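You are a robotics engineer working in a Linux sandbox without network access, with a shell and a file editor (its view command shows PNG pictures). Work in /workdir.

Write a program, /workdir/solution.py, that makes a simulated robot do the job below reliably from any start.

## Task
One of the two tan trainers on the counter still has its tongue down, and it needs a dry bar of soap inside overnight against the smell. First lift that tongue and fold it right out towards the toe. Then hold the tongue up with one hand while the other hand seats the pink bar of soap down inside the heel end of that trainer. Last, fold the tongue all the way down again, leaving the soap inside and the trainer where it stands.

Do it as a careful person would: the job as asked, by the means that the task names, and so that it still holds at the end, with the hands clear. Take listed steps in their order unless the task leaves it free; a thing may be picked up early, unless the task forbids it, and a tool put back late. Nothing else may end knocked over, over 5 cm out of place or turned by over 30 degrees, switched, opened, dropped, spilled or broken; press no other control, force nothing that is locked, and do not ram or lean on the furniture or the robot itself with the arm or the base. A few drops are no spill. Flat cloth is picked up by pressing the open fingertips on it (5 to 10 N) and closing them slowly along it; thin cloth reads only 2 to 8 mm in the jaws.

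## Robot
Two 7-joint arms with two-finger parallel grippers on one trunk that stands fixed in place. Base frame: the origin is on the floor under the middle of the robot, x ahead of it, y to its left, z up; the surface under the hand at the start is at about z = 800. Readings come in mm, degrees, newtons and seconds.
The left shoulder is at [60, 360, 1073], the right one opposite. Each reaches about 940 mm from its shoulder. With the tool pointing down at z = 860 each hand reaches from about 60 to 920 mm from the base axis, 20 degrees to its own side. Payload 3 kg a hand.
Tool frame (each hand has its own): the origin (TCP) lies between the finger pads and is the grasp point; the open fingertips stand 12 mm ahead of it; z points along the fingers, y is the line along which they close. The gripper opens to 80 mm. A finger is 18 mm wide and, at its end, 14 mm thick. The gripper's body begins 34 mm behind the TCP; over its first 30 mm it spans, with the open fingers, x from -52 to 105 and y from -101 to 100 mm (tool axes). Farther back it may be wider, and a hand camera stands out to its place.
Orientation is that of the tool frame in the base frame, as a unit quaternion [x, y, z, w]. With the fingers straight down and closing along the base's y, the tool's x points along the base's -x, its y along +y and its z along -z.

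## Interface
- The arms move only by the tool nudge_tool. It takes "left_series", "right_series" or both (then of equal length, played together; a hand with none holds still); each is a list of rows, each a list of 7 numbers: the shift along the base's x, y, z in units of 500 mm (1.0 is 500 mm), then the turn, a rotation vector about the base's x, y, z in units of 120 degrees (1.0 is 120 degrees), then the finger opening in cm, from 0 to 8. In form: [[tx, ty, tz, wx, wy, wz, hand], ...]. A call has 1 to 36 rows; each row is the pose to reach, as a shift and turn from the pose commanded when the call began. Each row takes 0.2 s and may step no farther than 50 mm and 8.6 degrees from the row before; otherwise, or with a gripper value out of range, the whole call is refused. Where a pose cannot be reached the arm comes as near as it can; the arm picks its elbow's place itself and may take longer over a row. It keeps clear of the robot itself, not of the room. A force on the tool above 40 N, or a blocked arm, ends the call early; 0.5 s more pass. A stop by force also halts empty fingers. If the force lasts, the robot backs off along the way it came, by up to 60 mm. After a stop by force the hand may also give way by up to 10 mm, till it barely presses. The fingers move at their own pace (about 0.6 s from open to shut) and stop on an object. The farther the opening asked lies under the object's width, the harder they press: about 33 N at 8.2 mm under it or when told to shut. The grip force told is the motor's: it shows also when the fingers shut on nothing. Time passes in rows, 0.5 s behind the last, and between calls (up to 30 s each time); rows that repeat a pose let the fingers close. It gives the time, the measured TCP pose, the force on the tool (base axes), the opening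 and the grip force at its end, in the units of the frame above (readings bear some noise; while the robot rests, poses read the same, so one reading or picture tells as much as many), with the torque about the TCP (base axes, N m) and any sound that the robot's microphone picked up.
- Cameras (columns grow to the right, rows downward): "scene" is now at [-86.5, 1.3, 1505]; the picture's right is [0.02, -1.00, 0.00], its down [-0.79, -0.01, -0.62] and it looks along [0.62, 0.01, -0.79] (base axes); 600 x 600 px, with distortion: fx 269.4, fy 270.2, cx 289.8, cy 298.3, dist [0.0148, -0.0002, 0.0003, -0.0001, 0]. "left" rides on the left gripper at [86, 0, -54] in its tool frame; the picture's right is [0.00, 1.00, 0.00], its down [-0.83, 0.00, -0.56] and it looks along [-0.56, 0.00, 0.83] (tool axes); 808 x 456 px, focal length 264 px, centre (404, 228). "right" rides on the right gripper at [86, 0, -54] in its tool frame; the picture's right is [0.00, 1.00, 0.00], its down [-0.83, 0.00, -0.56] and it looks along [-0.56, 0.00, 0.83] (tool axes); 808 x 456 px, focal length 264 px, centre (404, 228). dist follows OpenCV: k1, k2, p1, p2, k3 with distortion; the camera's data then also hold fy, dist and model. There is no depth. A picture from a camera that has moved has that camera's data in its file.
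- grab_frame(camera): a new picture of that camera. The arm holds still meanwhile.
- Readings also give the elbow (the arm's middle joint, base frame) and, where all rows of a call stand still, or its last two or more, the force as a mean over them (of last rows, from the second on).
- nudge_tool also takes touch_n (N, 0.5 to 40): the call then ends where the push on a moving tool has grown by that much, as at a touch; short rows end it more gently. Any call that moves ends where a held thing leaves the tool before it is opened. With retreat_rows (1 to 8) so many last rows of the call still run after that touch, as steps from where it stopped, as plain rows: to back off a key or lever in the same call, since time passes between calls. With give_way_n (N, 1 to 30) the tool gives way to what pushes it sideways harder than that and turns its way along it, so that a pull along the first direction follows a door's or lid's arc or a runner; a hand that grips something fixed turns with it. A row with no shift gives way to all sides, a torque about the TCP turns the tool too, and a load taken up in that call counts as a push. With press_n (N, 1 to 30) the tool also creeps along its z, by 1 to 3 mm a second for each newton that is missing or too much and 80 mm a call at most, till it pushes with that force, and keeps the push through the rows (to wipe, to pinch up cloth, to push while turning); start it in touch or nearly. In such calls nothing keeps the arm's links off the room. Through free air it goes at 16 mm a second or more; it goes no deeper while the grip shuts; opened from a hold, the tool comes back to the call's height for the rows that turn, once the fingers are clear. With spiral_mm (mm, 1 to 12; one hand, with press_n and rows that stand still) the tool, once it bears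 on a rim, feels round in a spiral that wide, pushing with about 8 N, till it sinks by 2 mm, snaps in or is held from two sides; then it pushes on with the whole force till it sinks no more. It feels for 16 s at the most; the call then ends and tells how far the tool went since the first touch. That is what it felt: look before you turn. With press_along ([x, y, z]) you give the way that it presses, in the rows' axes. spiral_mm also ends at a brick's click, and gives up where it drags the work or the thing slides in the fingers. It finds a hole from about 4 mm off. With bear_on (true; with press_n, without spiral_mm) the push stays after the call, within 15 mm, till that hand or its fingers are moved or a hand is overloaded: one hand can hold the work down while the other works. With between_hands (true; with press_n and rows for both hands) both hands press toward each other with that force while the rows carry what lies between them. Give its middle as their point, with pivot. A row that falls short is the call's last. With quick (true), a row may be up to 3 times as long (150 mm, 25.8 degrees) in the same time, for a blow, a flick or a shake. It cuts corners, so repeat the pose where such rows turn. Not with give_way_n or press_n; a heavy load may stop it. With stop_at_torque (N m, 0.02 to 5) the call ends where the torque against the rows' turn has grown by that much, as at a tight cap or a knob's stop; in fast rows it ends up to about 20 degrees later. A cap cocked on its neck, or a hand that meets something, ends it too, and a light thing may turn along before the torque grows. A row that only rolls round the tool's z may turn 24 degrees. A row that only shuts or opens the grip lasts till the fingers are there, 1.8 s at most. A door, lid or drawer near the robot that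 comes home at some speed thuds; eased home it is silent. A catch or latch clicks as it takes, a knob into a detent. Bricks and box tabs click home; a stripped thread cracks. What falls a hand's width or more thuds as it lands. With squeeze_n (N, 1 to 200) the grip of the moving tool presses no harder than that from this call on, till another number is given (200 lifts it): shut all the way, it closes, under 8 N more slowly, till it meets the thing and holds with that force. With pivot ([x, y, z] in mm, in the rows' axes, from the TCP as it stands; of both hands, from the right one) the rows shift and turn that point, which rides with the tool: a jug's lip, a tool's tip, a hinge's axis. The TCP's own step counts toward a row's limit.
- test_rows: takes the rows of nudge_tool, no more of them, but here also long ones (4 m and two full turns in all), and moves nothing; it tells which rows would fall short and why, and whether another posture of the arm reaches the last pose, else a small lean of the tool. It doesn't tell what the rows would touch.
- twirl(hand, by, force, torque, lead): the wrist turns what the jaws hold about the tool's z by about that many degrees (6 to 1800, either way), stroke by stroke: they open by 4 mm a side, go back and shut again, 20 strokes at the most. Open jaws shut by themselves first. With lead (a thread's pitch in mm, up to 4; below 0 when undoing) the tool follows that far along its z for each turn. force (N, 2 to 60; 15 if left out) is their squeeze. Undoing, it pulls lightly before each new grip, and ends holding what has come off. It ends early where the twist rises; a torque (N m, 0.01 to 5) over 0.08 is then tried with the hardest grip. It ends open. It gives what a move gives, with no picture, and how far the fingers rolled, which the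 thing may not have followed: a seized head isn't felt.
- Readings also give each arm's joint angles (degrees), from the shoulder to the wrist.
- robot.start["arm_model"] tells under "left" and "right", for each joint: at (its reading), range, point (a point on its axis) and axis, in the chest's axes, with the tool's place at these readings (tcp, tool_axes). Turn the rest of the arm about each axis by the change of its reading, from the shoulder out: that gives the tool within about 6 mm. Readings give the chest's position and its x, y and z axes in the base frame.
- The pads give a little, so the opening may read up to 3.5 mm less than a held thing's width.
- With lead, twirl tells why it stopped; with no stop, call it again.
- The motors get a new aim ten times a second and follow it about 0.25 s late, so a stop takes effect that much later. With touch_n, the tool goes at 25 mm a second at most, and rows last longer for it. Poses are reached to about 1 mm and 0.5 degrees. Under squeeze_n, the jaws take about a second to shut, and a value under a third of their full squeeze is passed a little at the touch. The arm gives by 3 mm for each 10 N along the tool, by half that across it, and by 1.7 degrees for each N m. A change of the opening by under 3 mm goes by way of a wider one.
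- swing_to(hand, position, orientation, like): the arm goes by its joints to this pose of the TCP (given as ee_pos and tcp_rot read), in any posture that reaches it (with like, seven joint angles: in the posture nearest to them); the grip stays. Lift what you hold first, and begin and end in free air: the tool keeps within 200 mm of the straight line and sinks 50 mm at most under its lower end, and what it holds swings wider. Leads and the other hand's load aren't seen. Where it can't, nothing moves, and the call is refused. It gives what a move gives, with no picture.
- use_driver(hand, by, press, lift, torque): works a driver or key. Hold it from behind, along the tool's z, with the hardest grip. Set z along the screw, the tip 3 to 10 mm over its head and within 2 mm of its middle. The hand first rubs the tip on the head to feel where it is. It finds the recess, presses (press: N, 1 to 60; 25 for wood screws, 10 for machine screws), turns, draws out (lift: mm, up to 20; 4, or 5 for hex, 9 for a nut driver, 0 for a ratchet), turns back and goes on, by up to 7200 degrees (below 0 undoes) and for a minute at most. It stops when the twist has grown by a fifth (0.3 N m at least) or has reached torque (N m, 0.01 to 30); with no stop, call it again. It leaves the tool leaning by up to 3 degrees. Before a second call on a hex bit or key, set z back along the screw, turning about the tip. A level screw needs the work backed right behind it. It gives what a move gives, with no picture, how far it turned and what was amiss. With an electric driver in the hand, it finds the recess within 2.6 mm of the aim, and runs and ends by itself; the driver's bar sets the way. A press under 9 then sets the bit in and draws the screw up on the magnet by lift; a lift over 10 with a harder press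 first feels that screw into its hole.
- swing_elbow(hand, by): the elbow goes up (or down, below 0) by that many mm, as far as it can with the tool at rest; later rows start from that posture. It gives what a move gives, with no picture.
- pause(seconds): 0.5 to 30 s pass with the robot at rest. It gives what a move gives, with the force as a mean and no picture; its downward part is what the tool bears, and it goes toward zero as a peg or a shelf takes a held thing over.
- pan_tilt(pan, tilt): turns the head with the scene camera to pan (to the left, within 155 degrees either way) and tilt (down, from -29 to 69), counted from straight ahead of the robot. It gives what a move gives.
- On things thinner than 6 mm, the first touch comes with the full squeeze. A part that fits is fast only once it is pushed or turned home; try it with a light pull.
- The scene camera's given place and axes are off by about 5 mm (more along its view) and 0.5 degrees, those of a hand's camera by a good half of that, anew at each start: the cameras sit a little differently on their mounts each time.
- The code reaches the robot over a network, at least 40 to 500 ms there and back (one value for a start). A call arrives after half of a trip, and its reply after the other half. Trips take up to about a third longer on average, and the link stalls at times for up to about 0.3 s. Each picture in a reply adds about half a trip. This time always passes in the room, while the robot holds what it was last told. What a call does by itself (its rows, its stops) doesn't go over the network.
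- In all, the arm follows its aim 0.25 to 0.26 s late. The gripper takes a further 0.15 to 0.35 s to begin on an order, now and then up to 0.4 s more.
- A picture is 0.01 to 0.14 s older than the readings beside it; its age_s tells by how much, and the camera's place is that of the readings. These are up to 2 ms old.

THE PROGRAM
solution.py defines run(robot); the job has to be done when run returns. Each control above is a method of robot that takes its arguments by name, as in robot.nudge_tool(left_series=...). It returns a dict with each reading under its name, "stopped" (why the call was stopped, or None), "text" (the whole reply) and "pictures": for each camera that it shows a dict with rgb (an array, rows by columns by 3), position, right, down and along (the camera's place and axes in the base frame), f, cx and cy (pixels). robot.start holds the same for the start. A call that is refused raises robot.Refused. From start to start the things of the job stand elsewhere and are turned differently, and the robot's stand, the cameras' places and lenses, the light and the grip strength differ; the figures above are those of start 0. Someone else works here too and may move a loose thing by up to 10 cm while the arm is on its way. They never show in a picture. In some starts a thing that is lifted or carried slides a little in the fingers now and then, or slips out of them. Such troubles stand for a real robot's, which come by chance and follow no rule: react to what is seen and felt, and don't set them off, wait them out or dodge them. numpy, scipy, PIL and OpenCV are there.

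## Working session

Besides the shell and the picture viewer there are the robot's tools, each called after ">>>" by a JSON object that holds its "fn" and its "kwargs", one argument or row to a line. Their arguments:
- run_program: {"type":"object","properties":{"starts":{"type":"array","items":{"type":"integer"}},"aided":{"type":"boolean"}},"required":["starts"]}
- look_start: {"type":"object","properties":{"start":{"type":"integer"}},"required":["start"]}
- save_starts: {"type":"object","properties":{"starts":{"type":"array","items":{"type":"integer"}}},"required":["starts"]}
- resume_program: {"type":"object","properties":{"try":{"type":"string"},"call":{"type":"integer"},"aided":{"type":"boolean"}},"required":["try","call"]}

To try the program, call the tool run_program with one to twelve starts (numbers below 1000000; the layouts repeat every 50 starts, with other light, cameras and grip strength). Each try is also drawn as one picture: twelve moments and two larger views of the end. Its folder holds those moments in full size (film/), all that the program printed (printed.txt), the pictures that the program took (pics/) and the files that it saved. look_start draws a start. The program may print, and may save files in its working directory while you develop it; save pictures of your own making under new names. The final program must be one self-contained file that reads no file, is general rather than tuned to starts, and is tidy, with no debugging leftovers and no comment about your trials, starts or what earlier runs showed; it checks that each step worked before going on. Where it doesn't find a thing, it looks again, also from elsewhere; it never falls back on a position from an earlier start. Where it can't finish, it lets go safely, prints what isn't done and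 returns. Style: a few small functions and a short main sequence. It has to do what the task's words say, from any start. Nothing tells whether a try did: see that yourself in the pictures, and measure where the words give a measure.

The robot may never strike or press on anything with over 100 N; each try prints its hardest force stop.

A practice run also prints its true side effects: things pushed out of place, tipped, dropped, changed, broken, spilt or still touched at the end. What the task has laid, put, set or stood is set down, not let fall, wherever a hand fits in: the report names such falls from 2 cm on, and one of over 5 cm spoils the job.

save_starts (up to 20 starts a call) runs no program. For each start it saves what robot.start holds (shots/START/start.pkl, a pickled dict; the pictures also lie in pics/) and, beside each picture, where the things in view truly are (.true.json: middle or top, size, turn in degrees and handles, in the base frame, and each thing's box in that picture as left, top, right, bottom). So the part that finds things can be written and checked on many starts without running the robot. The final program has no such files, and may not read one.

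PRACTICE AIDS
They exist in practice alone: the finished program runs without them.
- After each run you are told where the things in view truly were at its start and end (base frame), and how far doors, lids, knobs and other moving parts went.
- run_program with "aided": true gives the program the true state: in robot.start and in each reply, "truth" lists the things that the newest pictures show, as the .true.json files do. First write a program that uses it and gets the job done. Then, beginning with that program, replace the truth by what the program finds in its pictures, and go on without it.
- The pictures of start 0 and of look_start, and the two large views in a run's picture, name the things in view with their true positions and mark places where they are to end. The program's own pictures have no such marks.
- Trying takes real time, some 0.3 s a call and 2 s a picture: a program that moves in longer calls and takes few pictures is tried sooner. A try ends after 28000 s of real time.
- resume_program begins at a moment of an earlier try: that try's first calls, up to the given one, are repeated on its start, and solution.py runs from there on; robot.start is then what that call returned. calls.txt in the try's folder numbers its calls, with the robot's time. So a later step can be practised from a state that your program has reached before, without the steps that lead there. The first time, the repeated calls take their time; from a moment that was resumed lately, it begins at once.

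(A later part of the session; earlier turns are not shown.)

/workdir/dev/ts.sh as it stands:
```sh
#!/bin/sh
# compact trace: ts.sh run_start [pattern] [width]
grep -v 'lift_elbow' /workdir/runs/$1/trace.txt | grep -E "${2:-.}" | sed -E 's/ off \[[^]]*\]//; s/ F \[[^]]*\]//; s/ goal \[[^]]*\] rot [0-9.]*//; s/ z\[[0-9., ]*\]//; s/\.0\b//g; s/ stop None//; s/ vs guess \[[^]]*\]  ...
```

>>> {"fn": "run_program", "kwargs": {
  "starts": [72,74,73],
  "aided": true
}}

```text
start 72: the program ran to its end; ended at 220 s after 130 calls; force stops 0; side effects: soap bar tipped; soap bar is still touched; picture: runs/049_start72/film.png
truly, at the start (base frame, mm): right shoe tongue middle [602.0, 64.0, 904.0], turned to -0.0 degrees (shut 0.0, open 160.0); bar of soap middle [432.0, -183.0, 815.0], turned 136.0 degrees; inside of the right trainer top [595.0, 61.0, 836.0], turned 8.0 degrees; tile cleaner bottle trigger middle [797.0, -306.0, 1025.0], turned to -0.0 degrees (shut 0.0, open 20.0); left shoe tongue middle [736.0, 214.0, 892.0], turned to 159.7 degrees (shut 0.0, open 160.0); toothbrush middle [638.0, 338.0, 863.0], turned 51.0 degrees; bottle cap middle [854.0, 126.0, 1028.0], turned -140.0 degrees; clear plastic box middle [647.0, 336.0, 830.0], turned -78.0 degrees; left tan trainer middle [611.0, 192.0, 861.0], turned 10.0 degrees; bottle cap middle [942.0, 167.0, 1118.0], turned -125.0 degrees; dial middle [670.0, -350.0, 848.0], turned to 0.0 degrees (shut 0.0, open 355.0); clear lid middle [646.0, 341.0, 802.0], turned -78.0 degrees; tile cleaner bottle middle [810.0, -340.0, 935.0], turned -70.0 degrees; spray head middle [769.0, 633.0, 1105.0], turned to 0.0 degrees (shut -25.0, open 30.0); sponge middle [700.0, -265.0, 816.0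]; kitchen timer middle [670.0, -350.0, 817.0], turned -100.0 degrees
truly, at the end (base frame, mm): bar of soap middle [418.0, -138.0, 993.0], turned -148.0 degrees; inside of the right trainer top [594.0, 61.0, 836.0], turned 8.0 degrees; shoelace middle [531.0, -193.0, 802.0]; shoelace middle [532.0, -336.0, 802.0]; right tan trainer middle [593.0, 63.0, 861.0], turned 8.0 degrees; sponge middle [700.0, -265.0, 816.0]; dial middle [670.0, -350.0, 848.0], turned to 0.0 degrees (shut 0.0, open 355.0); left tan trainer middle [611.0, 192.0, 861.0], turned 10.0 degrees; tile cleaner bottle trigger middle [797.0, -306.0, 1025.0], turned to -0.0 degrees (shut 0.0, open 20.0); yellow-green cloth middle [782.0, -108.0, 806.0]; tile cleaner bottle middle [810.0, -340.0, 935.0], turned -70.0 degrees
truly, parts that move: right shoe tongue turns from 0 (shut) to 160 (open) degrees: -0 at the start, -0 to 158.7 on the way, 150.8 at the end; tile cleaner bottle trigger turns from 0 (shut) to 20 (open) degrees: -0 at the start, -0 to -0 on the way, -0 at the end; left shoe tongue turns from 0 (shut) to 160 (open) degrees: 159.7 at the start, 159.7 to 159.7 on the way, 159.7 at the end; dial turns from 0 (shut) to 355 (open) degrees: 0 at the start, 0 to 0 on the way, 0 at the end; spray head turns from -25 (shut) to 30 (open) degrees: 0 at the start, 0 to 0 on the way, 0 at the end; dryer door turns from 0 (shut) to 115 (open) degrees: 0 at the start, 0 to 0 on the way, 0 at the end; dryer heat knob turns from 0 (shut) to 90 (open) degrees: 0 at the start, 0 to 0 on the way, 0 at the end
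Looking at the soap again: test.

start 74: the program ran to its end; ended at 230 s after 140 calls; force stops 0; side effects: soap bar tipped; soap bar is still touched; picture: runs/049_start74/film.png
truly, at the start (base frame, mm): right shoe tongue middle [652.0, 114.0, 904.0], turned to -0.0 degrees (shut 0.0, open 160.0); bar of soap middle [387.0, -88.0, 815.0], turned -60.0 degrees; inside of the right trainer top [645.0, 111.0, 836.0], turned 8.0 degrees; tile cleaner bottle trigger middle [847.0, -256.0, 1025.0], turned to -0.0 degrees (shut 0.0, open 20.0); toothbrush middle [688.0, 388.0, 863.0], turned 51.0 degrees; dial middle [720.0, -300.0, 848.0], turned to 0.0 degrees (shut 0.0, open 355.0); left shoe tongue middle [786.0, 264.0, 892.0], turned to 159.7 degrees (shut 0.0, open 160.0); shoelace middle [583.0, -141.0, 802.0]; left tan trainer middle [661.0, 242.0, 861.0], turned 10.0 degrees; shoelace middle [582.0, -286.0, 802.0]; clear plastic box middle [697.0, 386.0, 830.0], turned -78.0 degrees; dryer door middle [596.0, -556.0, 1022.0], turned to 0.0 degrees (shut 0.0, open 115.0); kitchen timer middle [720.0, -300.0, 817.0], turned -100.0 degrees; sponge middle [750.0, -215.0, 816.0]; clear lid middle [696.0, 391.0, 802.0], turned -78.0 degrees; tile cleaner bottle middle [860.0, -290.0, 935.0], turned -70.0 degrees
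truly, at the end (base frame, mm): bar of soap middle [422.0, -97.0, 987.0], turned 33.0 degrees; shoelace middle [583.0, -141.0, 802.0]; shoelace middle [582.0, -286.0, 802.0]; right tan trainer middle [651.0, 110.0, 861.0], turned 11.0 degrees; dial middle [720.0, -300.0, 848.0], turned to 0.0 degrees (shut 0.0, open 355.0); sponge middle [750.0, -215.0, 816.0]; kitchen timer middle [720.0, -300.0, 817.0], turned -100.0 degrees; left tan trainer middle [661.0, 242.0, 861.0], turned 10.0 degrees; tile cleaner bottle trigger middle [847.0, -256.0, 1025.0], turned to -0.0 degrees (shut 0.0, open 20.0)
truly, parts that move: right shoe tongue turns from 0 (shut) to 160 (open) degrees: -0 at the start, -0 to 160 on the way, 154.4 at the end; tile cleaner bottle trigger turns from 0 (shut) to 20 (open) degrees: -0 at the start, -0 to -0 on the way, -0 at the end; dial turns from 0 (shut) to 355 (open) degrees: 0 at the start, 0 to 0 on the way, 0 at the end; left shoe tongue turns from 0 (shut) to 160 (open) degrees: 159.7 at the start, 159.7 to 159.7 on the way, 159.7 at the end; dryer door turns from 0 (shut) to 115 (open) degrees: 0 at the start, 0 to 0 on the way, 0 at the end
Looking at the soap again: test.

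start 73: the program ran to its end; ended at 795 s after 454 calls; force stops 1, the hardest at 40 N; side effects: soap bar tipped; picture: runs/049_start73/film.png
truly, at the start (base frame, mm): right shoe tongue middle [652.0, 64.0, 904.0], turned to -0.0 degrees (shut 0.0, open 160.0); bar of soap middle [472.0, -214.0, 815.0], turned 122.0 degrees; inside of the right trainer top [645.0, 61.0, 836.0], turned 8.0 degrees; toothbrush middle [688.0, 338.0, 863.0], turned 51.0 degrees; tile cleaner bottle trigger middle [847.0, -306.0, 1025.0], turned to -0.0 degrees (shut 0.0, open 20.0); shoelace middle [583.0, -191.0, 802.0]; left tan trainer middle [661.0, 192.0, 861.0], turned 10.0 degrees; shoelace middle [582.0, -336.0, 802.0]; left shoe tongue middle [786.0, 214.0, 892.0], turned to 159.7 degrees (shut 0.0, open 160.0); clear plastic box middle [697.0, 336.0, 830.0], turned -78.0 degrees; dial middle [720.0, -350.0, 848.0], turned to 0.0 degrees (shut 0.0, open 355.0); dryer door middle [596.0, -606.0, 1022.0], turned to 0.0 degrees (shut 0.0, open 115.0); clear lid middle [696.0, 341.0, 802.0], turned -78.0 degrees; kitchen timer middle [720.0, -350.0, 817.0], turned -100.0 degrees; sponge middle [750.0, -265.0, 816.0]; bottle cap middle [904.0, 126.0, 1028.0], turned -140.0 degrees
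truly, at the end (base frame, mm): right shoe tongue middle [769.0, 81.0, 901.0], turned to 151.3 degrees (shut 0.0, open 160.0); bar of soap middle [418.0, -141.0, 828.0], turned -157.0 degrees; inside of the right trainer top [645.0, 60.0, 836.0], turned 8.0 degrees; shoelace middle [583.0, -191.0, 802.0]; shoelace middle [582.0, -336.0, 802.0]; dial middle [720.0, -350.0, 848.0], turned to 0.0 degrees (shut 0.0, open 355.0); right tan trainer middle [644.0, 62.0, 861.0], turned 8.0 degrees; kitchen timer middle [720.0, -350.0, 817.0], turned -100.0 degrees; sponge middle [750.0, -265.0, 816.0]; toothbrush middle [688.0, 338.0, 863.0], turned 51.0 degrees; dryer door middle [596.0, -606.0, 1022.0], turned to 0.0 degrees (shut 0.0, open 115.0)
truly, parts that move: right shoe tongue turns from 0 (shut) to 160 (open) degrees: -0 at the start, -0 to 159.8 on the way, 151.3 at the end; tile cleaner bottle trigger turns from 0 (shut) to 20 (open) degrees: -0 at the start, -0 to -0 on the way, -0 at the end; left shoe tongue turns from 0 (shut) to 160 (open) degrees: 159.7 at the start, 159.7 to 159.7 on the way, 159.7 at the end; dial turns from 0 (shut) to 355 (open) degrees: 0 at the start, 0 to 0 on the way, 0 at the end; dryer door turns from 0 (shut) to 115 (open) degrees: 0 at the start, 0 to 0 on the way, 0 at the end
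Looking at the soap again: test.
Looking at the soap again: the right hand fell short.
Looking at the soap again: the right hand fell short.
Looking at the soap again: the right hand fell short.
Looking at the soap again: the right hand fell short.
Looking at the soap again: the right hand fell short.
Looking at the soap again: the right hand fell short.
Looking at the soap again: the right hand fell short.
Looking at the soap again: the right hand fell short.
Looking at the soap again: the right hand fell short.
Looking at the soap again: the right hand fell short.
Looking at the soap again: the right hand fell short.
Looking at the soap again: the right hand fell short.
Looking at the soap again: the right hand fell short.
Looking at the soap again: the right hand fell short.
Looking at the soap again: the right hand fell short.
Not done: seating the soap in the heel; folding the tongue down over the soap (the soap does not get into the heel).
```

```bash
cd /workdir && for s in 72 74 73; do echo == $s; dev/ts.sh 049_start$s 'EDGE|feel right.*w 1[12]|go |drag|pick_|RAISED|STOP' 140 | sed 's/ tongue.*//'; done
```

```text
== 72
 74 pick_soap done | soap [-261,-221,815] y136 t0
EDGE (100,-100,40) | soap [-180,-290,832] y-137 t95
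 128 let_go done | soap [-180,-290,832] y-137 t95
 146 pick_grip None for [521,-239,829] yaw 43
 146 pick_grip None for [521,-239,829] yaw 43
 172 feel right False at [-185,-290,872] w 11 | soap [-179,-291,832] y-137 t95
 174 go right True at [-212,-250,866] w 11 | soap [-210,-251,819] y-130 t178
 181 drag_soap done | soap [-210,-250,819] y-130 t175
 198 pick_soap done | soap [-210,-250,819] y-130 t175
== 74
 69 pick_soap done | soap [-351,-162,815] y-61 t3
EDGE (50,190,10) | soap [-240,11,837] y9 t85
 122 let_go done | soap [-240,11,837] y9 t85
 134 pick_grip None for [467,104,829] yaw -173
 152 feel right False at [-245,24,882] w 12 | soap [-246,24,837] y10 t85
 154 go right True at [-247,-27,871] w 12 | soap [-265,19,815] y52 t0
 162 drag_soap done | soap [-265,19,815] y52 t0
 162 pick_grip None for [441,95,815] yaw -130
 180 feel right False at [-267,19,844] w 11 | soap [-265,19,815] y52 t0
 186 go right True at [-337,-156,844] w 12 | soap [-327,-142,815] y62 t9
 193 drag_soap done | soap [-330,-141,815] y63 t0
 208 pick_soap done | soap [-331,-142,815] y62 t2
== 73
 68 pick_grip None for [487,-224,815] yaw 122
 88 feel right False at [-286,-248,842] w 12 | soap [-279,-248,815] y122 t0
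 91 go right False at [-313,-187,841] w 12 stop stopped in row 12 (right hand): the force on the tool passed its limit at 40 N (the readings
 99 drag_soap done | soap [-298,-206,815] y125 t0
 119 pick_soap done | soap [-299,-206,815] y124 t1
EDGE (0,0,20) | soap [-321,-167,828] y-157 t96
 178 go right False at [-368,-210,1052] w 79 | soap [-321,-167,828] y-157 t96
 179 let_go done | soap [-321,-167,828] y-157 t96
 201 pick_grip None for [418,-141,829] yaw 23
 201 pick_grip None for [418,-141,829] yaw 23
 214 go right False at [-366,-210,1049] w 79 | soap [-320,-167,828] y-157 t96
 drag_soap RAISED Failed the right hand fell short
 pick_soap RAISED Failed the right hand fell short
 218 go right False at [-367,-212,1049] w 79 | soap [-320,-167,828] y-157 t96
 219 let_go done | soap [-320,-167,828] y-157 t96
 239 pick_grip None for [419,-142,829] yaw 23
 239 pick_grip None for [419,-142,829] yaw 23
 242 go left False at [-268,-179,1025] w 79 | soap [-320,-168,828] y-157 t96
 248 go left False at [-288,390,1142] w 79 | soap [-320,-168,828] y-157 t96
 252 go right False at [-365,-212,1047] w 79 | soap [-320,-168,828] y-157 t96
 drag_soap RAISED Failed the right hand fell short
 pick_soap RAISED Failed the right hand fell short
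 260 go right False at [-366,-215,1046] w 79 | soap [-320,-168,828] y-157 t96
 261 let_go done | soap [-320,-168,828] y-157 t96
 282 pick_grip None for [419,-142,829] yaw 23
 282 pick_grip None for [419,-142,829] yaw 23
 295 go right False at [-366,-212,1043] w 79 | soap [-321,-167,828] y-157 t96
 drag_soap RAISED Failed the right hand fell short
 pick_soap RAISED Failed the right hand fell short
 299 go right False at [-367,-215,1043] w 79 | soap [-321,-167,828] y-157 t96
 300 let_go done | soap [-321,-167,828] y-157 t96
 320 pick_grip None for [419,-142,829] yaw 23
 320 pick_grip None for [419,-142,829] yaw 23
 333 go right False at [-365,-215,1040] w 79 | soap [-320,-167,828] y-157 t96
 drag_soap RAISED Failed the right hand fell short
 pick_soap RAISED Failed the right hand fell short
 337 go right False at [-366,-217,1041] w 79 | soap [-320,-167,828] y-157 t96
 338 let_go done | soap [-320,-167,828] y-157 t96
 360 pick_grip None for [418,-141,829] yaw 23
 360 pick_grip None for [418,-141,829] yaw 23
 373 go right False at [-364,-216,1037] w 79 | soap [-321,-167,828] y-157 t96
 drag_soap RAISED Failed the right hand fell short
 pick_soap RAISED Failed the right hand fell short
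 377 go right False at [-366,-218,1037] w 79 | soap [-321,-167,828] y-157 t96
 378 let_go done | soap [-321,-167,828] y-157 t96
 401 pick_grip None for [418,-142,829] yaw 23
 401 pick_grip None for [418,-142,829] yaw 23
 414 go right False at [-363,-218,1034] w 79 | soap [-320,-167,828] y-157 t96
 drag_soap RAISED Failed the right hand fell short
 pick_soap RAISED Failed the right hand fell short
 418 go right False at [-365,-220,1034] w 79 | soap [-320,-167,828] y-157 t96
 419 let_go done | soap [-320,-167,828] y-157 t96
 440 pick_grip None for [418,-141,829] yaw 23
 440 pick_grip None for [418,-141,829] yaw 23
 453 go right False at [-364,-219,1031] w 79 | soap [-321,-167,828] y-157 t96
 drag_soap RAISED Failed the right hand fell short
 pick_soap RAISED Failed the right hand fell short
 457 go right False at [-365,-221,1031] w 79 | soap [-321,-167,828] y-157 t96
 458 let_go done | soap [-321,-167,828] y-157 t96
 481 pick_grip None for [418,-142,829] yaw 23
 481 pick_grip None for [418,-142,829] yaw 23
 495 go right False at [-363,-221,1028] w 79 | soap [-321,-168,828] y-157 t96
 drag_soap RAISED Failed the right hand fell short
 pick_soap RAISED Failed the right hand fell short
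 497 go right False at [-363,-220,1030] w 79 | soap [-321,-168,828] y-157 t96
 499 go right False at [-364,-222,1030] w 79 | soap [-321,-168,828] y-157 t96
 501 let_go done | soap [-321,-168,828] y-157 t96
 522 pick_grip None for [419,-141,829] yaw 23
 522 pick_grip None for [419,-141,829] yaw 23
 535 go right False at [-363,-220,1027] w 79 | soap [-321,-167,828] y-157 t96
 drag_soap RAISED Failed the right hand fell short
 pick_soap RAISED Failed the right hand fell short
 538 go right False at [-363,-220,1029] w 79 | soap [-321,-167,828] y-157 t96
 540 go right False at [-364,-222,1029] w 79 | soap [-321,-167,828] y-157 t96
 541 let_go done | soap [-321,-167,828] y-157 t96
 562 pick_grip None for [419,-142,829] yaw 23
 562 pick_grip None for [419,-142,829] yaw 23
 575 go right False at [-362,-222,1026] w 79 | soap [-321,-167,828] y-157 t96
 drag_soap RAISED Failed the right hand fell short
 pick_soap RAISED Failed the right hand fell short
 577 go right False at [-363,-222,1028] w 79 | soap [-321,-167,828] y-157 t96
 580 go right False at [-364,-224,1028] w 79 | soap [-321,-167,828] y-157 t96
 581 let_go done | soap [-321,-167,828] y-157 t96
 602 pick_grip None for [419,-142,829] yaw 23
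 602 pick_grip None for [419,-142,829] yaw 23
 616 go right False at [-363,-222,1025] w 79 | soap [-321,-167,828] y-157 t96
 drag_soap RAISED Failed the right hand fell short
 pick_soap RAISED Failed the right hand fell short
 619 go right False at [-363,-222,1028] w 79 | soap [-321,-167,828] y-157 t96
 621 go right False at [-364,-224,1028] w 79 | soap [-321,-167,828] y-157 t96
 622 let_go done | soap [-321,-167,828] y-157 t96
 645 pick_grip None for [418,-141,829] yaw 23
 645 pick_grip None for [418,-141,829] yaw 23
 658 go right False at [-362,-224,1025] w 79 | soap [-321,-167,828] y-157 t96
 drag_soap RAISED Failed the right hand fell short
 pick_soap RAISED Failed the right hand fell short
 660 go right False at [-362,-224,1027] w 79 | soap [-321,-167,828] y-157 t96
 663 go right False at [-363,-226,1027] w 79 | soap [-321,-167,828] y-157 t96
 664 let_go done | soap [-321,-167,828] y-157 t96
 686 pick_grip None for [418,-141,829] yaw 23
 686 pick_grip None for [418,-141,829] yaw 23
 700 go right False at [-361,-225,1024] w 79 | soap [-320,-167,828] y-157 t96
 drag_soap RAISED Failed the right hand fell short
 pick_soap RAISED Failed the right hand fell short
 702 go right False at [-361,-225,1026] w 79 | soap [-320,-167,828] y-157 t96
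 704 go right False at [-362,-227,1026] w 79 | soap [-320,-167,828] y-157 t96
 706 let_go done | soap [-320,-167,828] y-157 t96
 728 pick_grip None for [419,-141,829] yaw 23
 728 pick_grip None for [419,-141,829] yaw 23
 741 go right False at [-361,-225,1024] w 79 | soap [-321,-167,828] y-157 t96
 drag_soap RAISED Failed the right hand fell short
 pick_soap RAISED Failed the right hand fell short
 744 go right False at [-361,-225,1025] w 79 | soap [-321,-167,828] y-157 t96
 746 go right False at [-363,-227,1025] w 79 | soap [-321,-167,828] y-157 t96
 747 let_go done | soap [-321,-167,828] y-157 t96
 770 pick_grip None for [418,-142,829] yaw 23
 770 pick_grip None for [418,-142,829] yaw 23
 784 go right False at [-361,-226,1023] w 79 | soap [-321,-167,828] y-157 t96
 drag_soap RAISED Failed the right hand fell short
 pick_soap RAISED Failed the right hand fell short
 787 go right False at [-361,-226,1024] w 79 | soap [-321,-167,828] y-157 t96
 789 go right False at [-362,-228,1025] w 79 | soap [-321,-167,828] y-157 t96
 790 let_go done | soap [-321,-167,828] y-157 t96
 791 go right False at [-362,-228,1026] w 79 | soap [-321,-167,828] y-157 t96
 794 go right False at [-363,-231,1026] w 79 | soap [-321,-167,828] y-157 t96
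```

```bash
cd /workdir && wc -l src/* && cat build.sh
```

```text
   89 src/a_geometry.py
  221 src/b_vision.py
  113 src/c_hand.py
  116 src/d_tongue.py
  261 src/e_soap.py
   23 src/f_main.py
  823 total
#!/bin/sh
# build.sh [debug]
cd /workdir; cat src/*.py > solution.py; [ "$1" = debug ] && cat dev/debug.py >> solution.py; python -m py_compile solution.py && echo built
```

```bash
cd /workdir && cat src/a_geometry.py src/c_hand.py
```

```text
"""Fold a trainer's tongue out, seat the bar of soap in its heel and fold the tongue back.

The trainer's collar is too narrow for fingers that hold the bar across its width. So the left
hand picks the bar up and passes it to the right hand, which takes it across its thickness,
stands it on edge on the footbed and tips it flat there. Lengths are in mm, angles in degrees.
"""
import itertools

import cv2
import numpy as np
from scipy.optimize import least_squares
from scipy.spatial.transform import Rotation


class Failed(Exception):
    """A step did not work and cannot be made to."""


# ---------------------------------------------------------------- geometry

class Pose:
    """A place and a rotation. Poses chain with *, and calling one maps points."""

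    def __init__(self, place=(0, 0, 0), rotation=None):
        self.place = np.array(place, float)
        self.rotation = Rotation.identity() if rotation is None else rotation

    def __mul__(self, other):
        return Pose(self(other.place), self.rotation * other.rotation)

    def __call__(self, points):
        return np.asarray(points, float) @ self.rotation.as_matrix().T + self.place

    @property
    def yaw(self):
        x, y, _ = self.rotation.apply((1, 0, 0))
        return np.degrees(np.arctan2(y, x))

    def inverse(self):
        return Pose(-self.rotation.inv().apply(self.place), self.rotation.inv())

    def raised(self, height):
        return Pose(self.place + (0, 0, height), self.rotation)


def at(x, y, z):
    return Pose((x, y, z))


def turn(axes, *angles):
    return Pose(rotation=Rotation.from_euler(axes, angles if len(axes) > 1 else angles[0], degrees=True))


def tool(x, y, z, tilt=0, roll=0):
    """A hand pointing down, its top leaning back by tilt and to the right by roll."""
    return at(x, y, z) * turn('XY', roll, 180 - tilt)


def standing(x, y, yaw):
    return at(x, y, 0) * turn('z', yaw)


def stood(points, stands):
    """The points as they lie for each (x, y, yaw) of stands."""
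    x, y, yaw = np.asarray(stands, float).T[..., None]
    cos, sin = np.cos(np.radians(yaw)), np.sin(np.radians(yaw))
    u, v, z = points.T
    return np.stack([x + cos * u - sin * v, y + sin * u + cos * v, z + 0 * x], axis=-1)


def grid(*axes):
    return np.array(list(itertools.product(*axes)), float)


def near(a, b, distance, angle):
    return (np.linalg.norm(a.place - b.place) < distance
            and np.degrees((a.rotation * b.rotation.inv()).magnitude()) < angle)


def way(corners, step):
    """Poses along straight lines through the corners, at most step mm and 7 degrees apart."""
    poses = []
    for a, b in zip(corners, corners[1:]):
        shift, spin = b.place - a.place, (b.rotation * a.rotation.inv()).as_rotvec()
        count = 1 + int(max(np.linalg.norm(shift) / step, np.degrees(np.linalg.norm(spin)) / 7))
        poses += [Pose(a.place + shift * part, Rotation.from_rotvec(spin * part) * a.rotation)
                  for part in np.arange(1, count + 1) / count]
    return poses


# ---------------------------------------------------------------- moving

# The widths that the fingers read on each thing.
WIDTHS = {'tongue': (58, 74), 'soap width': (42, 58), 'soap thickness': (22, 34)}


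class Hand:
    """One arm with its gripper and camera. Both hands share the newest readings."""

    def __init__(self, robot, side, readings):
        self.robot, self.side, self.readings = robot, side, readings
        self.opening, self.load = 80, None
        self.correction = camera_correction(Picture(readings['pictures'][side]), self.pose, self.width)

    @property
    def pose(self):
        return Pose(self.readings[self.side + '_ee_pos'], Rotation.from_quat(self.readings[self.side + '_tcp_rot']))

    @property
    def width(self):
        return self.readings[self.side + '_gripper_width']

    @property
    def force(self):
        return np.array(self.readings[self.side + '_wrist_force'])

    def look(self):
        self.readings.update(self.robot.grab_frame(camera=self.side))
        return Picture(self.readings['pictures'][self.side], self.correction)

    def wait(self, seconds):
        self.readings.update(self.robot.pause(seconds=seconds))

    def series(self, poses):
        here = self.pose
        rows = [[*(pose.place - here.place) / 500,
                 *(pose.rotation * here.rotation.inv()).as_rotvec(degrees=True) / 120, self.opening / 10]
                for pose in poses]
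        return {self.side + '_series': np.array(rows).tolist()}

    def reaches(self, *goals):
        return 'every row is in reach' in self.robot.test_rows(**self.series(goals))['text']

    def go(self, *goals, step=36, **options):
        """Moves through the goals; says whether the hand arrived."""
        poses = way([self.pose, *goals], step)
        for first in range(0, len(poses), 36):
            some = poses[first:first + 36]
            self.readings.update(self.robot.nudge_tool(**self.series(some), **options))
            if self.readings['stopped'] or not ('press_n' in options or near(self.pose, some[-1], 8, 3)):
                return False
        return True

    def move(self, *goals, **options):
        if not self.go(*goals, **options):
            raise Failed(self.readings['stopped'] or f'the {self.side} hand fell short')

    def feel(self, goal, force=4):
        """Moves gently until something is touched; says whether the way was free."""
        self.wait(.5)
        free = self.force
        for _ in range(5):
            before = self.pose
            if self.go(goal, step=2.5, touch_n=force):
                return True
            self.wait(.5)
            if np.linalg.norm(self.force - free) > .75 * force or near(self.pose, before, 1.5, 1):
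                break
        return False

    def set_opening(self, opening, squeeze=200):
        self.opening, self.load = opening, None
        self.go(self.pose, squeeze_n=squeeze)
        self.wait(1)

    def grip(self, thing, squeeze=200):
        self.set_opening(0, squeeze)
        self.load = thing

    def holds(self, thing):
        narrowest, widest = WIDTHS[thing]
        return self.load == thing and narrowest < self.width < widest

    def check(self, thing):
        if not self.holds(thing):
            raise Failed(f'the {self.side} hand has lost its grip')

    def lift_elbow(self):
        self.readings.update(self.robot.swing_elbow(hand=self.side, by=300))

    def park(self):
        """Takes the empty hand up and out of the way, with the elbow high."""
        if self.load:
            self.set_opening(80)
        if self.pose.place[2] < 1030:
            self.go(self.pose.raised(1040 - self.pose.place[2]))
        self.opening = 80
        spot = tool(370, 420, 1130) if self.side == 'left' else tool(300, -420, 1130)
        if not near(self.pose, spot, 10, 5):
            self.lift_elbow()
            self.go(spot)
            self.lift_elbow()


def survey(robot, left, right):
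    """Pictures of the counter from the head and from the parked hands, one at a time."""
    for pan in (0, -20, 20):
        robot.pan_tilt(pan=pan, tilt=50)
        yield Picture(robot.grab_frame(camera='scene')['pictures']['scene'])
        if pan == 0:
            yield right.look()
            yield left.look()
```

```bash
cd /workdir && cat src/d_tongue.py src/e_soap.py src/f_main.py
```

```text
# ---------------------------------------------------------------- the tongue

LEFT_SHOULDER = np.array([60, 360, 1073])
VIEW = tool(-100, 0, 1020, tilt=-8)
RIGHT_OUT, HELD_UP = 159, 151


def find_trainer(pictures):
    for picture in pictures:
        shoe = spot_trainer(picture)
        if shoe:
            return shoe
    raise Failed('no trainer with its tongue down is in sight')


def inspect_trainer(left, shoe):
    """Looks from above until the trainer is where it was expected; gives its pose and the tongue's angle."""
    view = VIEW
    for _ in range(5):
        left.move(shoe * view)
        found = fit_trainer(left.look(), shoe)
        if found and view is VIEW and near(found[0], shoe, 15, 6):
            return found
        shoe, view = (found[0], VIEW) if found else (shoe, at(-50, 0, 90) * VIEW)
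    raise Failed('the trainer cannot be made out from above')


def stretch(pose):
    """The distance from the left shoulder to the wrist for this pose of the hand."""
    x, y, z = (pose * at(0, 0, -207)).inverse()(LEFT_SHOULDER)
    return np.hypot(np.hypot(x, y) - 88, z)


def upright(poses):
    """The first of these poses that the left arm reaches with a little to spare."""
    return min(poses, key=lambda pose: max(stretch(pose), 711))


def tongue_grip(shoe, angle, roll=0):
    """The left hand's pose for a pinch across the tongue's widest part."""
    spot = (HINGE * turn('y', angle + 15))((-90, 0, 0))
    tilts = range(-6, 40) if roll else np.arange(max(0, angle - 90) / 4, 40)
    return upright(shoe * tool(*spot, tilt, roll) * at(0, 0, -3) for tilt in tilts)


def clear_of(grip):
    return upright(grip * turn('y', -tilt) * at(0, 0, -50) for tilt in range(20))


def pinch_tongue(left, grip):
    left.move(clear_of(grip))
    if left.feel(grip):
        left.grip('tongue', squeeze=6)
    return left.holds('tongue')


def release_tongue(left):
    left.set_opening(80)
    left.go(clear_of(left.pose))


def fold_tongue(left, shoe, angle, *stops):
    """Pinches the tongue, leads it round its hinge to each stop in turn, and looks at what came of it."""
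    if pinch_tongue(left, tongue_grip(shoe, angle)):
        for stop in stops:
            while angle != stop and left.holds('tongue'):
                leg = np.clip(stop, angle - 30, angle + 30)
                left.go(*[tongue_grip(shoe, a) for a in np.linspace(angle, leg, 6)[1:]])
                angle = leg
    release_tongue(left)
    return inspect_trainer(left, shoe)


def open_tongue(left, shoe):
    shoe, angle = inspect_trainer(left, shoe)
    for _ in range(3):
        shoe, angle = fold_tongue(left, shoe, angle, RIGHT_OUT, HELD_UP)
        if angle > HELD_UP - 8:
            return shoe
    raise Failed('the tongue does not fold out')


def hold_tongue(left, shoe):
    """Takes hold of the open tongue, leaning left to leave the other arm room over the heel."""
    for _ in range(3):
        shoe, angle = inspect_trainer(left, shoe)
        left.lift_elbow()
        if angle < HELD_UP - 15:
            shoe = open_tongue(left, shoe)
        elif pinch_tongue(left, tongue_grip(shoe, angle, roll=-15)):
            return shoe
        else:
            release_tongue(left)
    raise Failed('the open tongue cannot be held')


def press_tongue(left, shoe):
    left.opening = 12
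    left.move(shoe * tool(-85, 0, 955))
    left.feel(shoe * tool(-85, 0, 918), force=3)
    left.move(shoe * tool(-85, 0, 955))
    left.opening = 80
    return inspect_trainer(left, shoe)


def close_tongue(left, shoe):
    shoe, angle = inspect_trainer(left, shoe)
    for _ in range(3):
        if angle > 10:
            shoe, angle = fold_tongue(left, shoe, angle, 0)
        if angle <= 10:
            shoe, angle = press_tongue(left, shoe)
        if angle <= 2:
            return shoe
    raise Failed('the tongue does not stay down')

# ---------------------------------------------------------------- fetching the soap

# The two grips in the soap's frame.
WIDTH_GRIP = tool(25, 0, 1, tilt=-20) * at(0, 0, -3)
THICKNESS_GRIP = turn('x', 90) * tool(0, 0, 13, tilt=33) * at(0, 0, -3)
HAND_CORNERS = np.vstack([grid((-22, 22), np.linspace(-102, 102, 7), [-34]), [(-52, 0, -38), (105, 0, -42)]])


def free_spot(shoe):
    """A place on the counter well to the right of the heel."""
    return at(420, shoe(COLLAR.place)[1] - 190, 0)


def find_soap(pictures):
    for picture in pictures:
        soap = soap_on_counter(picture)
        if soap:
            return soap
    raise Failed('the soap is not in sight on the counter')


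def from_trainers(shoe, points):
    """The level offsets of points from the strip in which the pair of trainers stands."""
    local = shoe.inverse()(points)[..., :2]
    return local - np.clip(local, (-160, 0), (40, 130))


def pick_grip(left, soap, shoe):
    """A grip on one end of flat soap that is in reach and clear of the trainers, or None."""
    if not lies_flat(soap):
        return None
    for end in sorted((soap, soap * turn('z', 180)), key=lambda pose: abs(pose.yaw)):
        grip = end * WIDTH_GRIP
        clear = np.linalg.norm(from_trainers(shoe, grip(HAND_CORNERS)), axis=1).min() > 64
        if abs(end.yaw) < 110 and clear and stretch(grip.raised(140)) < 711 and left.reaches(grip.raised(140), grip):
            return grip
    return None


def drag_soap(right, soap, shoe):
    """Under the fingertips, slides flat soap to where the left hand can take it, or tips soap off its edge."""
    away = from_trainers(shoe, soap.place)
    crowded = np.linalg.norm(away) < 170
    facing = turn('z', shoe.yaw + crowded * np.clip(np.degrees(np.arctan2(-away[1], -away[0])), 0, 90))
    right.move(at(*soap.place) * facing * tool(-20, 0, 170))
    soap = soap_on_counter(right.look()) or soap
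    top = at(*soap.place) * facing * tool(-3, 0, soap.place[2] - COUNTER + 15, tilt=30 * crowded)
    to_spot = (free_spot(shoe).place - soap.place) * (1, 1, 0)
    if lies_flat(soap):
        shifts = [facing((-30 * crowded, 0, 0)), to_spot]
    else:
        across = soap.rotation.apply((0, 0, 50))
        shifts = [max(across, -across, key=lambda shift: shift @ (to_spot * (3, 1, 0)))]
    right.opening = 12
    right.move(top.raised(110), top.raised(45))
    if not right.feel(top.raised(-8)):
        right.go(*[at(*shift) * top for shift in shifts], step=8, press_n=6, press_along=[0, 0, -1])
    right.park()


def pick_soap(robot, left, right, shoe):
    """The left hand takes the soap across its width, once a close look shows it where it was expected."""
    soap = None
    for _ in range(6):
        if soap is None:
            left.park()
            soap = find_soap(survey(robot, left, right))
        grip = pick_grip(left, soap, shoe)
        seen = None
        if grip:
            left.move(grip.raised(180), grip.raised(130))
            seen = soap_on_counter(left.look())
            closer = seen and pick_grip(left, seen, shoe)
            if closer and near(closer, grip, 25, 12):
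                left.move(closer.raised(40))
                if left.feel(closer):
                    left.grip('soap width')
                if left.holds('soap width'):
                    return
                left.set_opening(80)
                left.move(closer.raised(130))
                seen = soap_on_counter(left.look())
        if seen is None:
            left.park()
            drag_soap(right, find_soap(survey(robot, left, right)), shoe)
        soap = seen
    raise Failed('the soap cannot be picked up')


def hand_over(left, right, shoe):
    """The right hand takes the soap from the left; says whether its lettered face was up."""
    meeting = free_spot(shoe) * at(0, 0, 990) * turn('ZX', 32, -42)
    left.move(left.pose.raised(130), meeting * WIDTH_GRIP, step=20)
    left.check('soap width')
    right.opening = 46
    right.move(meeting * THICKNESS_GRIP * at(0, 0, -100), meeting * THICKNESS_GRIP * at(0, 0, -60))
    pictures = left.look(), right.look()
    left.check('soap width')
    soap, misfit = fit_soap(pictures, left.pose * WIDTH_GRIP.inverse(), (8, 2, 5, 3, 20, 3))
    right.move(soap * THICKNESS_GRIP * at(0, 0, -50))
    if misfit > 4 or not right.feel(soap * THICKNESS_GRIP):
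        raise Failed('the right hand cannot get round the soap')
    right.grip('soap thickness')
    right.check('soap thickness')
    left.set_opening(66)
    left.move(left.pose * at(0, 0, -80))
    left.opening = 80
    left.move(left.pose.raised(30))
    return shows_lettering(pictures[0], soap)


# ---------------------------------------------------------------- seating the soap

# Heights of the hand when its fingertips rest on the soap in the heel.
LYING_FLAT, ON_EDGE = 887, 901
# The soap's middle is to lie at least this far back.
HEEL_END = -125


def in_collar(shoe, u, z, aside=0):
    """The right hand's pose with its fingers passing through the collar, leaning away from the left arm."""
    return shoe * tool(u, COLLAR.place[1] + aside + .12 * (904 - z), z, tilt=17, roll=7)


def over_rim(shoe, u, v):
    return shoe * tool(u, v, 975, tilt=20, roll=18)


def lower_soap(right, shoe):
    """Stands the soap on edge on the footbed and lets go of it there."""
    right.move(over_rim(shoe, -150, -120), step=20)
    for shift in (0, -4, 4):
        soap, _ = fit_soap([right.look()], right.pose * THICKNESS_GRIP.inverse(), (8, 8, 1, 3, 2, 15))
        right.check('soap thickness')
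        held = right.pose.inverse() * soap
        ahead = (in_collar(Pose(), 0, 0) * held).place[0]
        u = np.clip(-142 - ahead, -144, -137) + shift
        right.move(over_rim(shoe, u, -8), step=15)
        right.check('soap thickness')
        right.feel(in_collar(shoe, u, 950))
        right.feel(in_collar(shoe, u, 876))
        right.check('soap thickness')
        if (right.pose * held)(SOAP_SKIN)[:, 2].min() < FOOTBED + 8:
            right.set_opening(33)
            right.move(in_collar(shoe, u, 925), step=10)
            return
        right.move(in_collar(shoe, u, 950), over_rim(shoe, u, -8), step=10)
    raise Failed('the soap does not go down into the heel')


def touch_soap(right, shoe, u, aside):
    """Sets the fingertips down inside the collar; gives the height at which the hand stops."""
    right.opening = 4
    right.move(in_collar(shoe, u, max(922, right.pose.place[2]), aside), step=10)
    right.feel(in_collar(shoe, u, 872, aside), force=3)
    return right.pose.place[2]


def stroke_soap(right, shoe, start, end, force):
    """Slides the fingertips over the soap from one (u, aside) to another, pressing on it."""
    height = touch_soap(right, shoe, *start)
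    right.go(in_collar(shoe, end[0], height, end[1]), step=1.2, press_n=force)
    right.go(right.pose.raised(12), step=10)


def lay_flat(right, shoe, side):
    """Tips the soap off its edge, away from that side, and draws it down off the wall it then leans on."""
    for towards in (side, side, -side, side):
        height = touch_soap(right, shoe, -142, 0)
        if height < LYING_FLAT:
            return
        if height > ON_EDGE:
            stroke_soap(right, shoe, (-142, 15 * side), (-142, -17 * side), force=4)
        stroke_soap(right, shoe, (-137, -7 * towards), (-149, 2 * towards), force=6)
    raise Failed('the soap does not lie flat in the heel')


def draw_back(left, shoe, u):
    """Slides soap that has come to lie too far forward in the trainer back towards the heel."""
    def fingertips(u, z):
        return shoe * tool(u, COLLAR.place[1], z, tilt=-5)

    u = min(u + 5, -55)
    left.opening = 4
    left.move(fingertips(u, 965))
    left.feel(fingertips(u, 868), force=3)
    left.go(fingertips(-146, left.pose.place[2]), step=2, press_n=4)
    left.go(left.pose.raised(40), step=10)
    left.move(fingertips(-140, 990))
    left.opening = 80


def set_down(hand, grip):
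    """Lowers the held soap until it rests on the counter, near the given pose of the hand."""
    hand.go(grip.raised(max(60, hand.pose.place[2] - grip.place[2])), grip.raised(40), step=20)
    hand.feel(grip.raised(-8))
    hand.set_opening(hand.width + 16)
    hand.go(hand.pose * at(0, 0, -50))


def let_go(left, right, shoe):
    """Frees both hands, wherever they are, and parks them. Soap that is still held is set down."""
    right.wait(.5)
    if left.holds('soap width') and right.load:
        right.set_opening(46)
    if near(right.pose, in_collar(shoe, -142, 925), 70, 20):
        right.go(in_collar(shoe, -142, 950), over_rim(shoe, -142, -8), over_rim(shoe, -150, -200), step=15)
    elif near(right.pose, left.pose, 120, 180) and not right.holds('soap thickness'):
        right.go(right.pose * at(0, 0, -70))
    if left.load == 'tongue':
        release_tongue(left)
    if left.holds('soap width'):
        right.park()
        set_down(left, free_spot(shoe) * SOAP_LYING * WIDTH_GRIP)
    left.park()
    if right.holds('soap thickness'):
        set_down(right, free_spot(shoe) * SOAP_ON_EDGE * THICKNESS_GRIP)
    right.park()


def work_at_heel(left, right, shoe, side):
    """With the tongue held up, lowers the soap into the heel unless it is there already, and lays it flat."""
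    shoe = hold_tongue(left, shoe)
    if right.load:
        lower_soap(right, shoe)
    else:
        right.opening = 4
        right.move(over_rim(shoe, -150, -200), over_rim(shoe, -142, -8))
        right.feel(in_collar(shoe, -142, 950))
    lay_flat(right, shoe, side)
    left.check('tongue')


def seat_soap(robot, left, right, shoe):
    """Brings the soap into the heel, going on from what is seen whenever a step has gone wrong."""
    seated, face_up, strokes = False, True, 0
    for _ in range(16):
        shoe, _ = inspect_trainer(left, shoe)
        lying_at = soap_in_trainer(left.look(), shoe)
        inside = lying_at is not None
        if inside and lying_at > HEEL_END:
            if strokes == 3:
                raise Failed('the soap lies out of reach in the front of the trainer')
            draw_back(left, shoe, lying_at)
            seated, strokes = False, strokes + 1
            continue
        if inside and seated:
            return shoe
        try:
            if not inside:
                pick_soap(robot, left, right, shoe)
                face_up = hand_over(left, right, shoe)
            work_at_heel(left, right, shoe, 1 if face_up else -1)
            seated = True
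        except (Failed, robot.Refused) as trouble:
            print(f'Looking at the soap again: {trouble}.')
            seated = False
        let_go(left, right, shoe)
    raise Failed('the soap does not get into the heel')



# ---------------------------------------------------------------- the job

def run(robot):
    readings = dict(robot.start)
    left, right = Hand(robot, 'left', readings), Hand(robot, 'right', readings)
    steps = ['folding the tongue out', 'seating the soap in the heel', 'folding the tongue down over the soap']
    try:
        left.park()
        right.park()
        shoe = open_tongue(left, find_trainer(survey(robot, left, right)))
        steps.pop(0)
        shoe = seat_soap(robot, left, right, shoe)
        steps.pop(0)
        shoe = close_tongue(left, shoe)
        if soap_in_trainer(left.look(), shoe) is None:
            raise Failed('the soap no longer shows in the heel')
        print('Done: the soap lies in the heel and the tongue is down.')
    except (Failed, robot.Refused) as trouble:
        print(f'Not done: {"; ".join(steps)} ({trouble}).')
    left.park()
    right.park()
```

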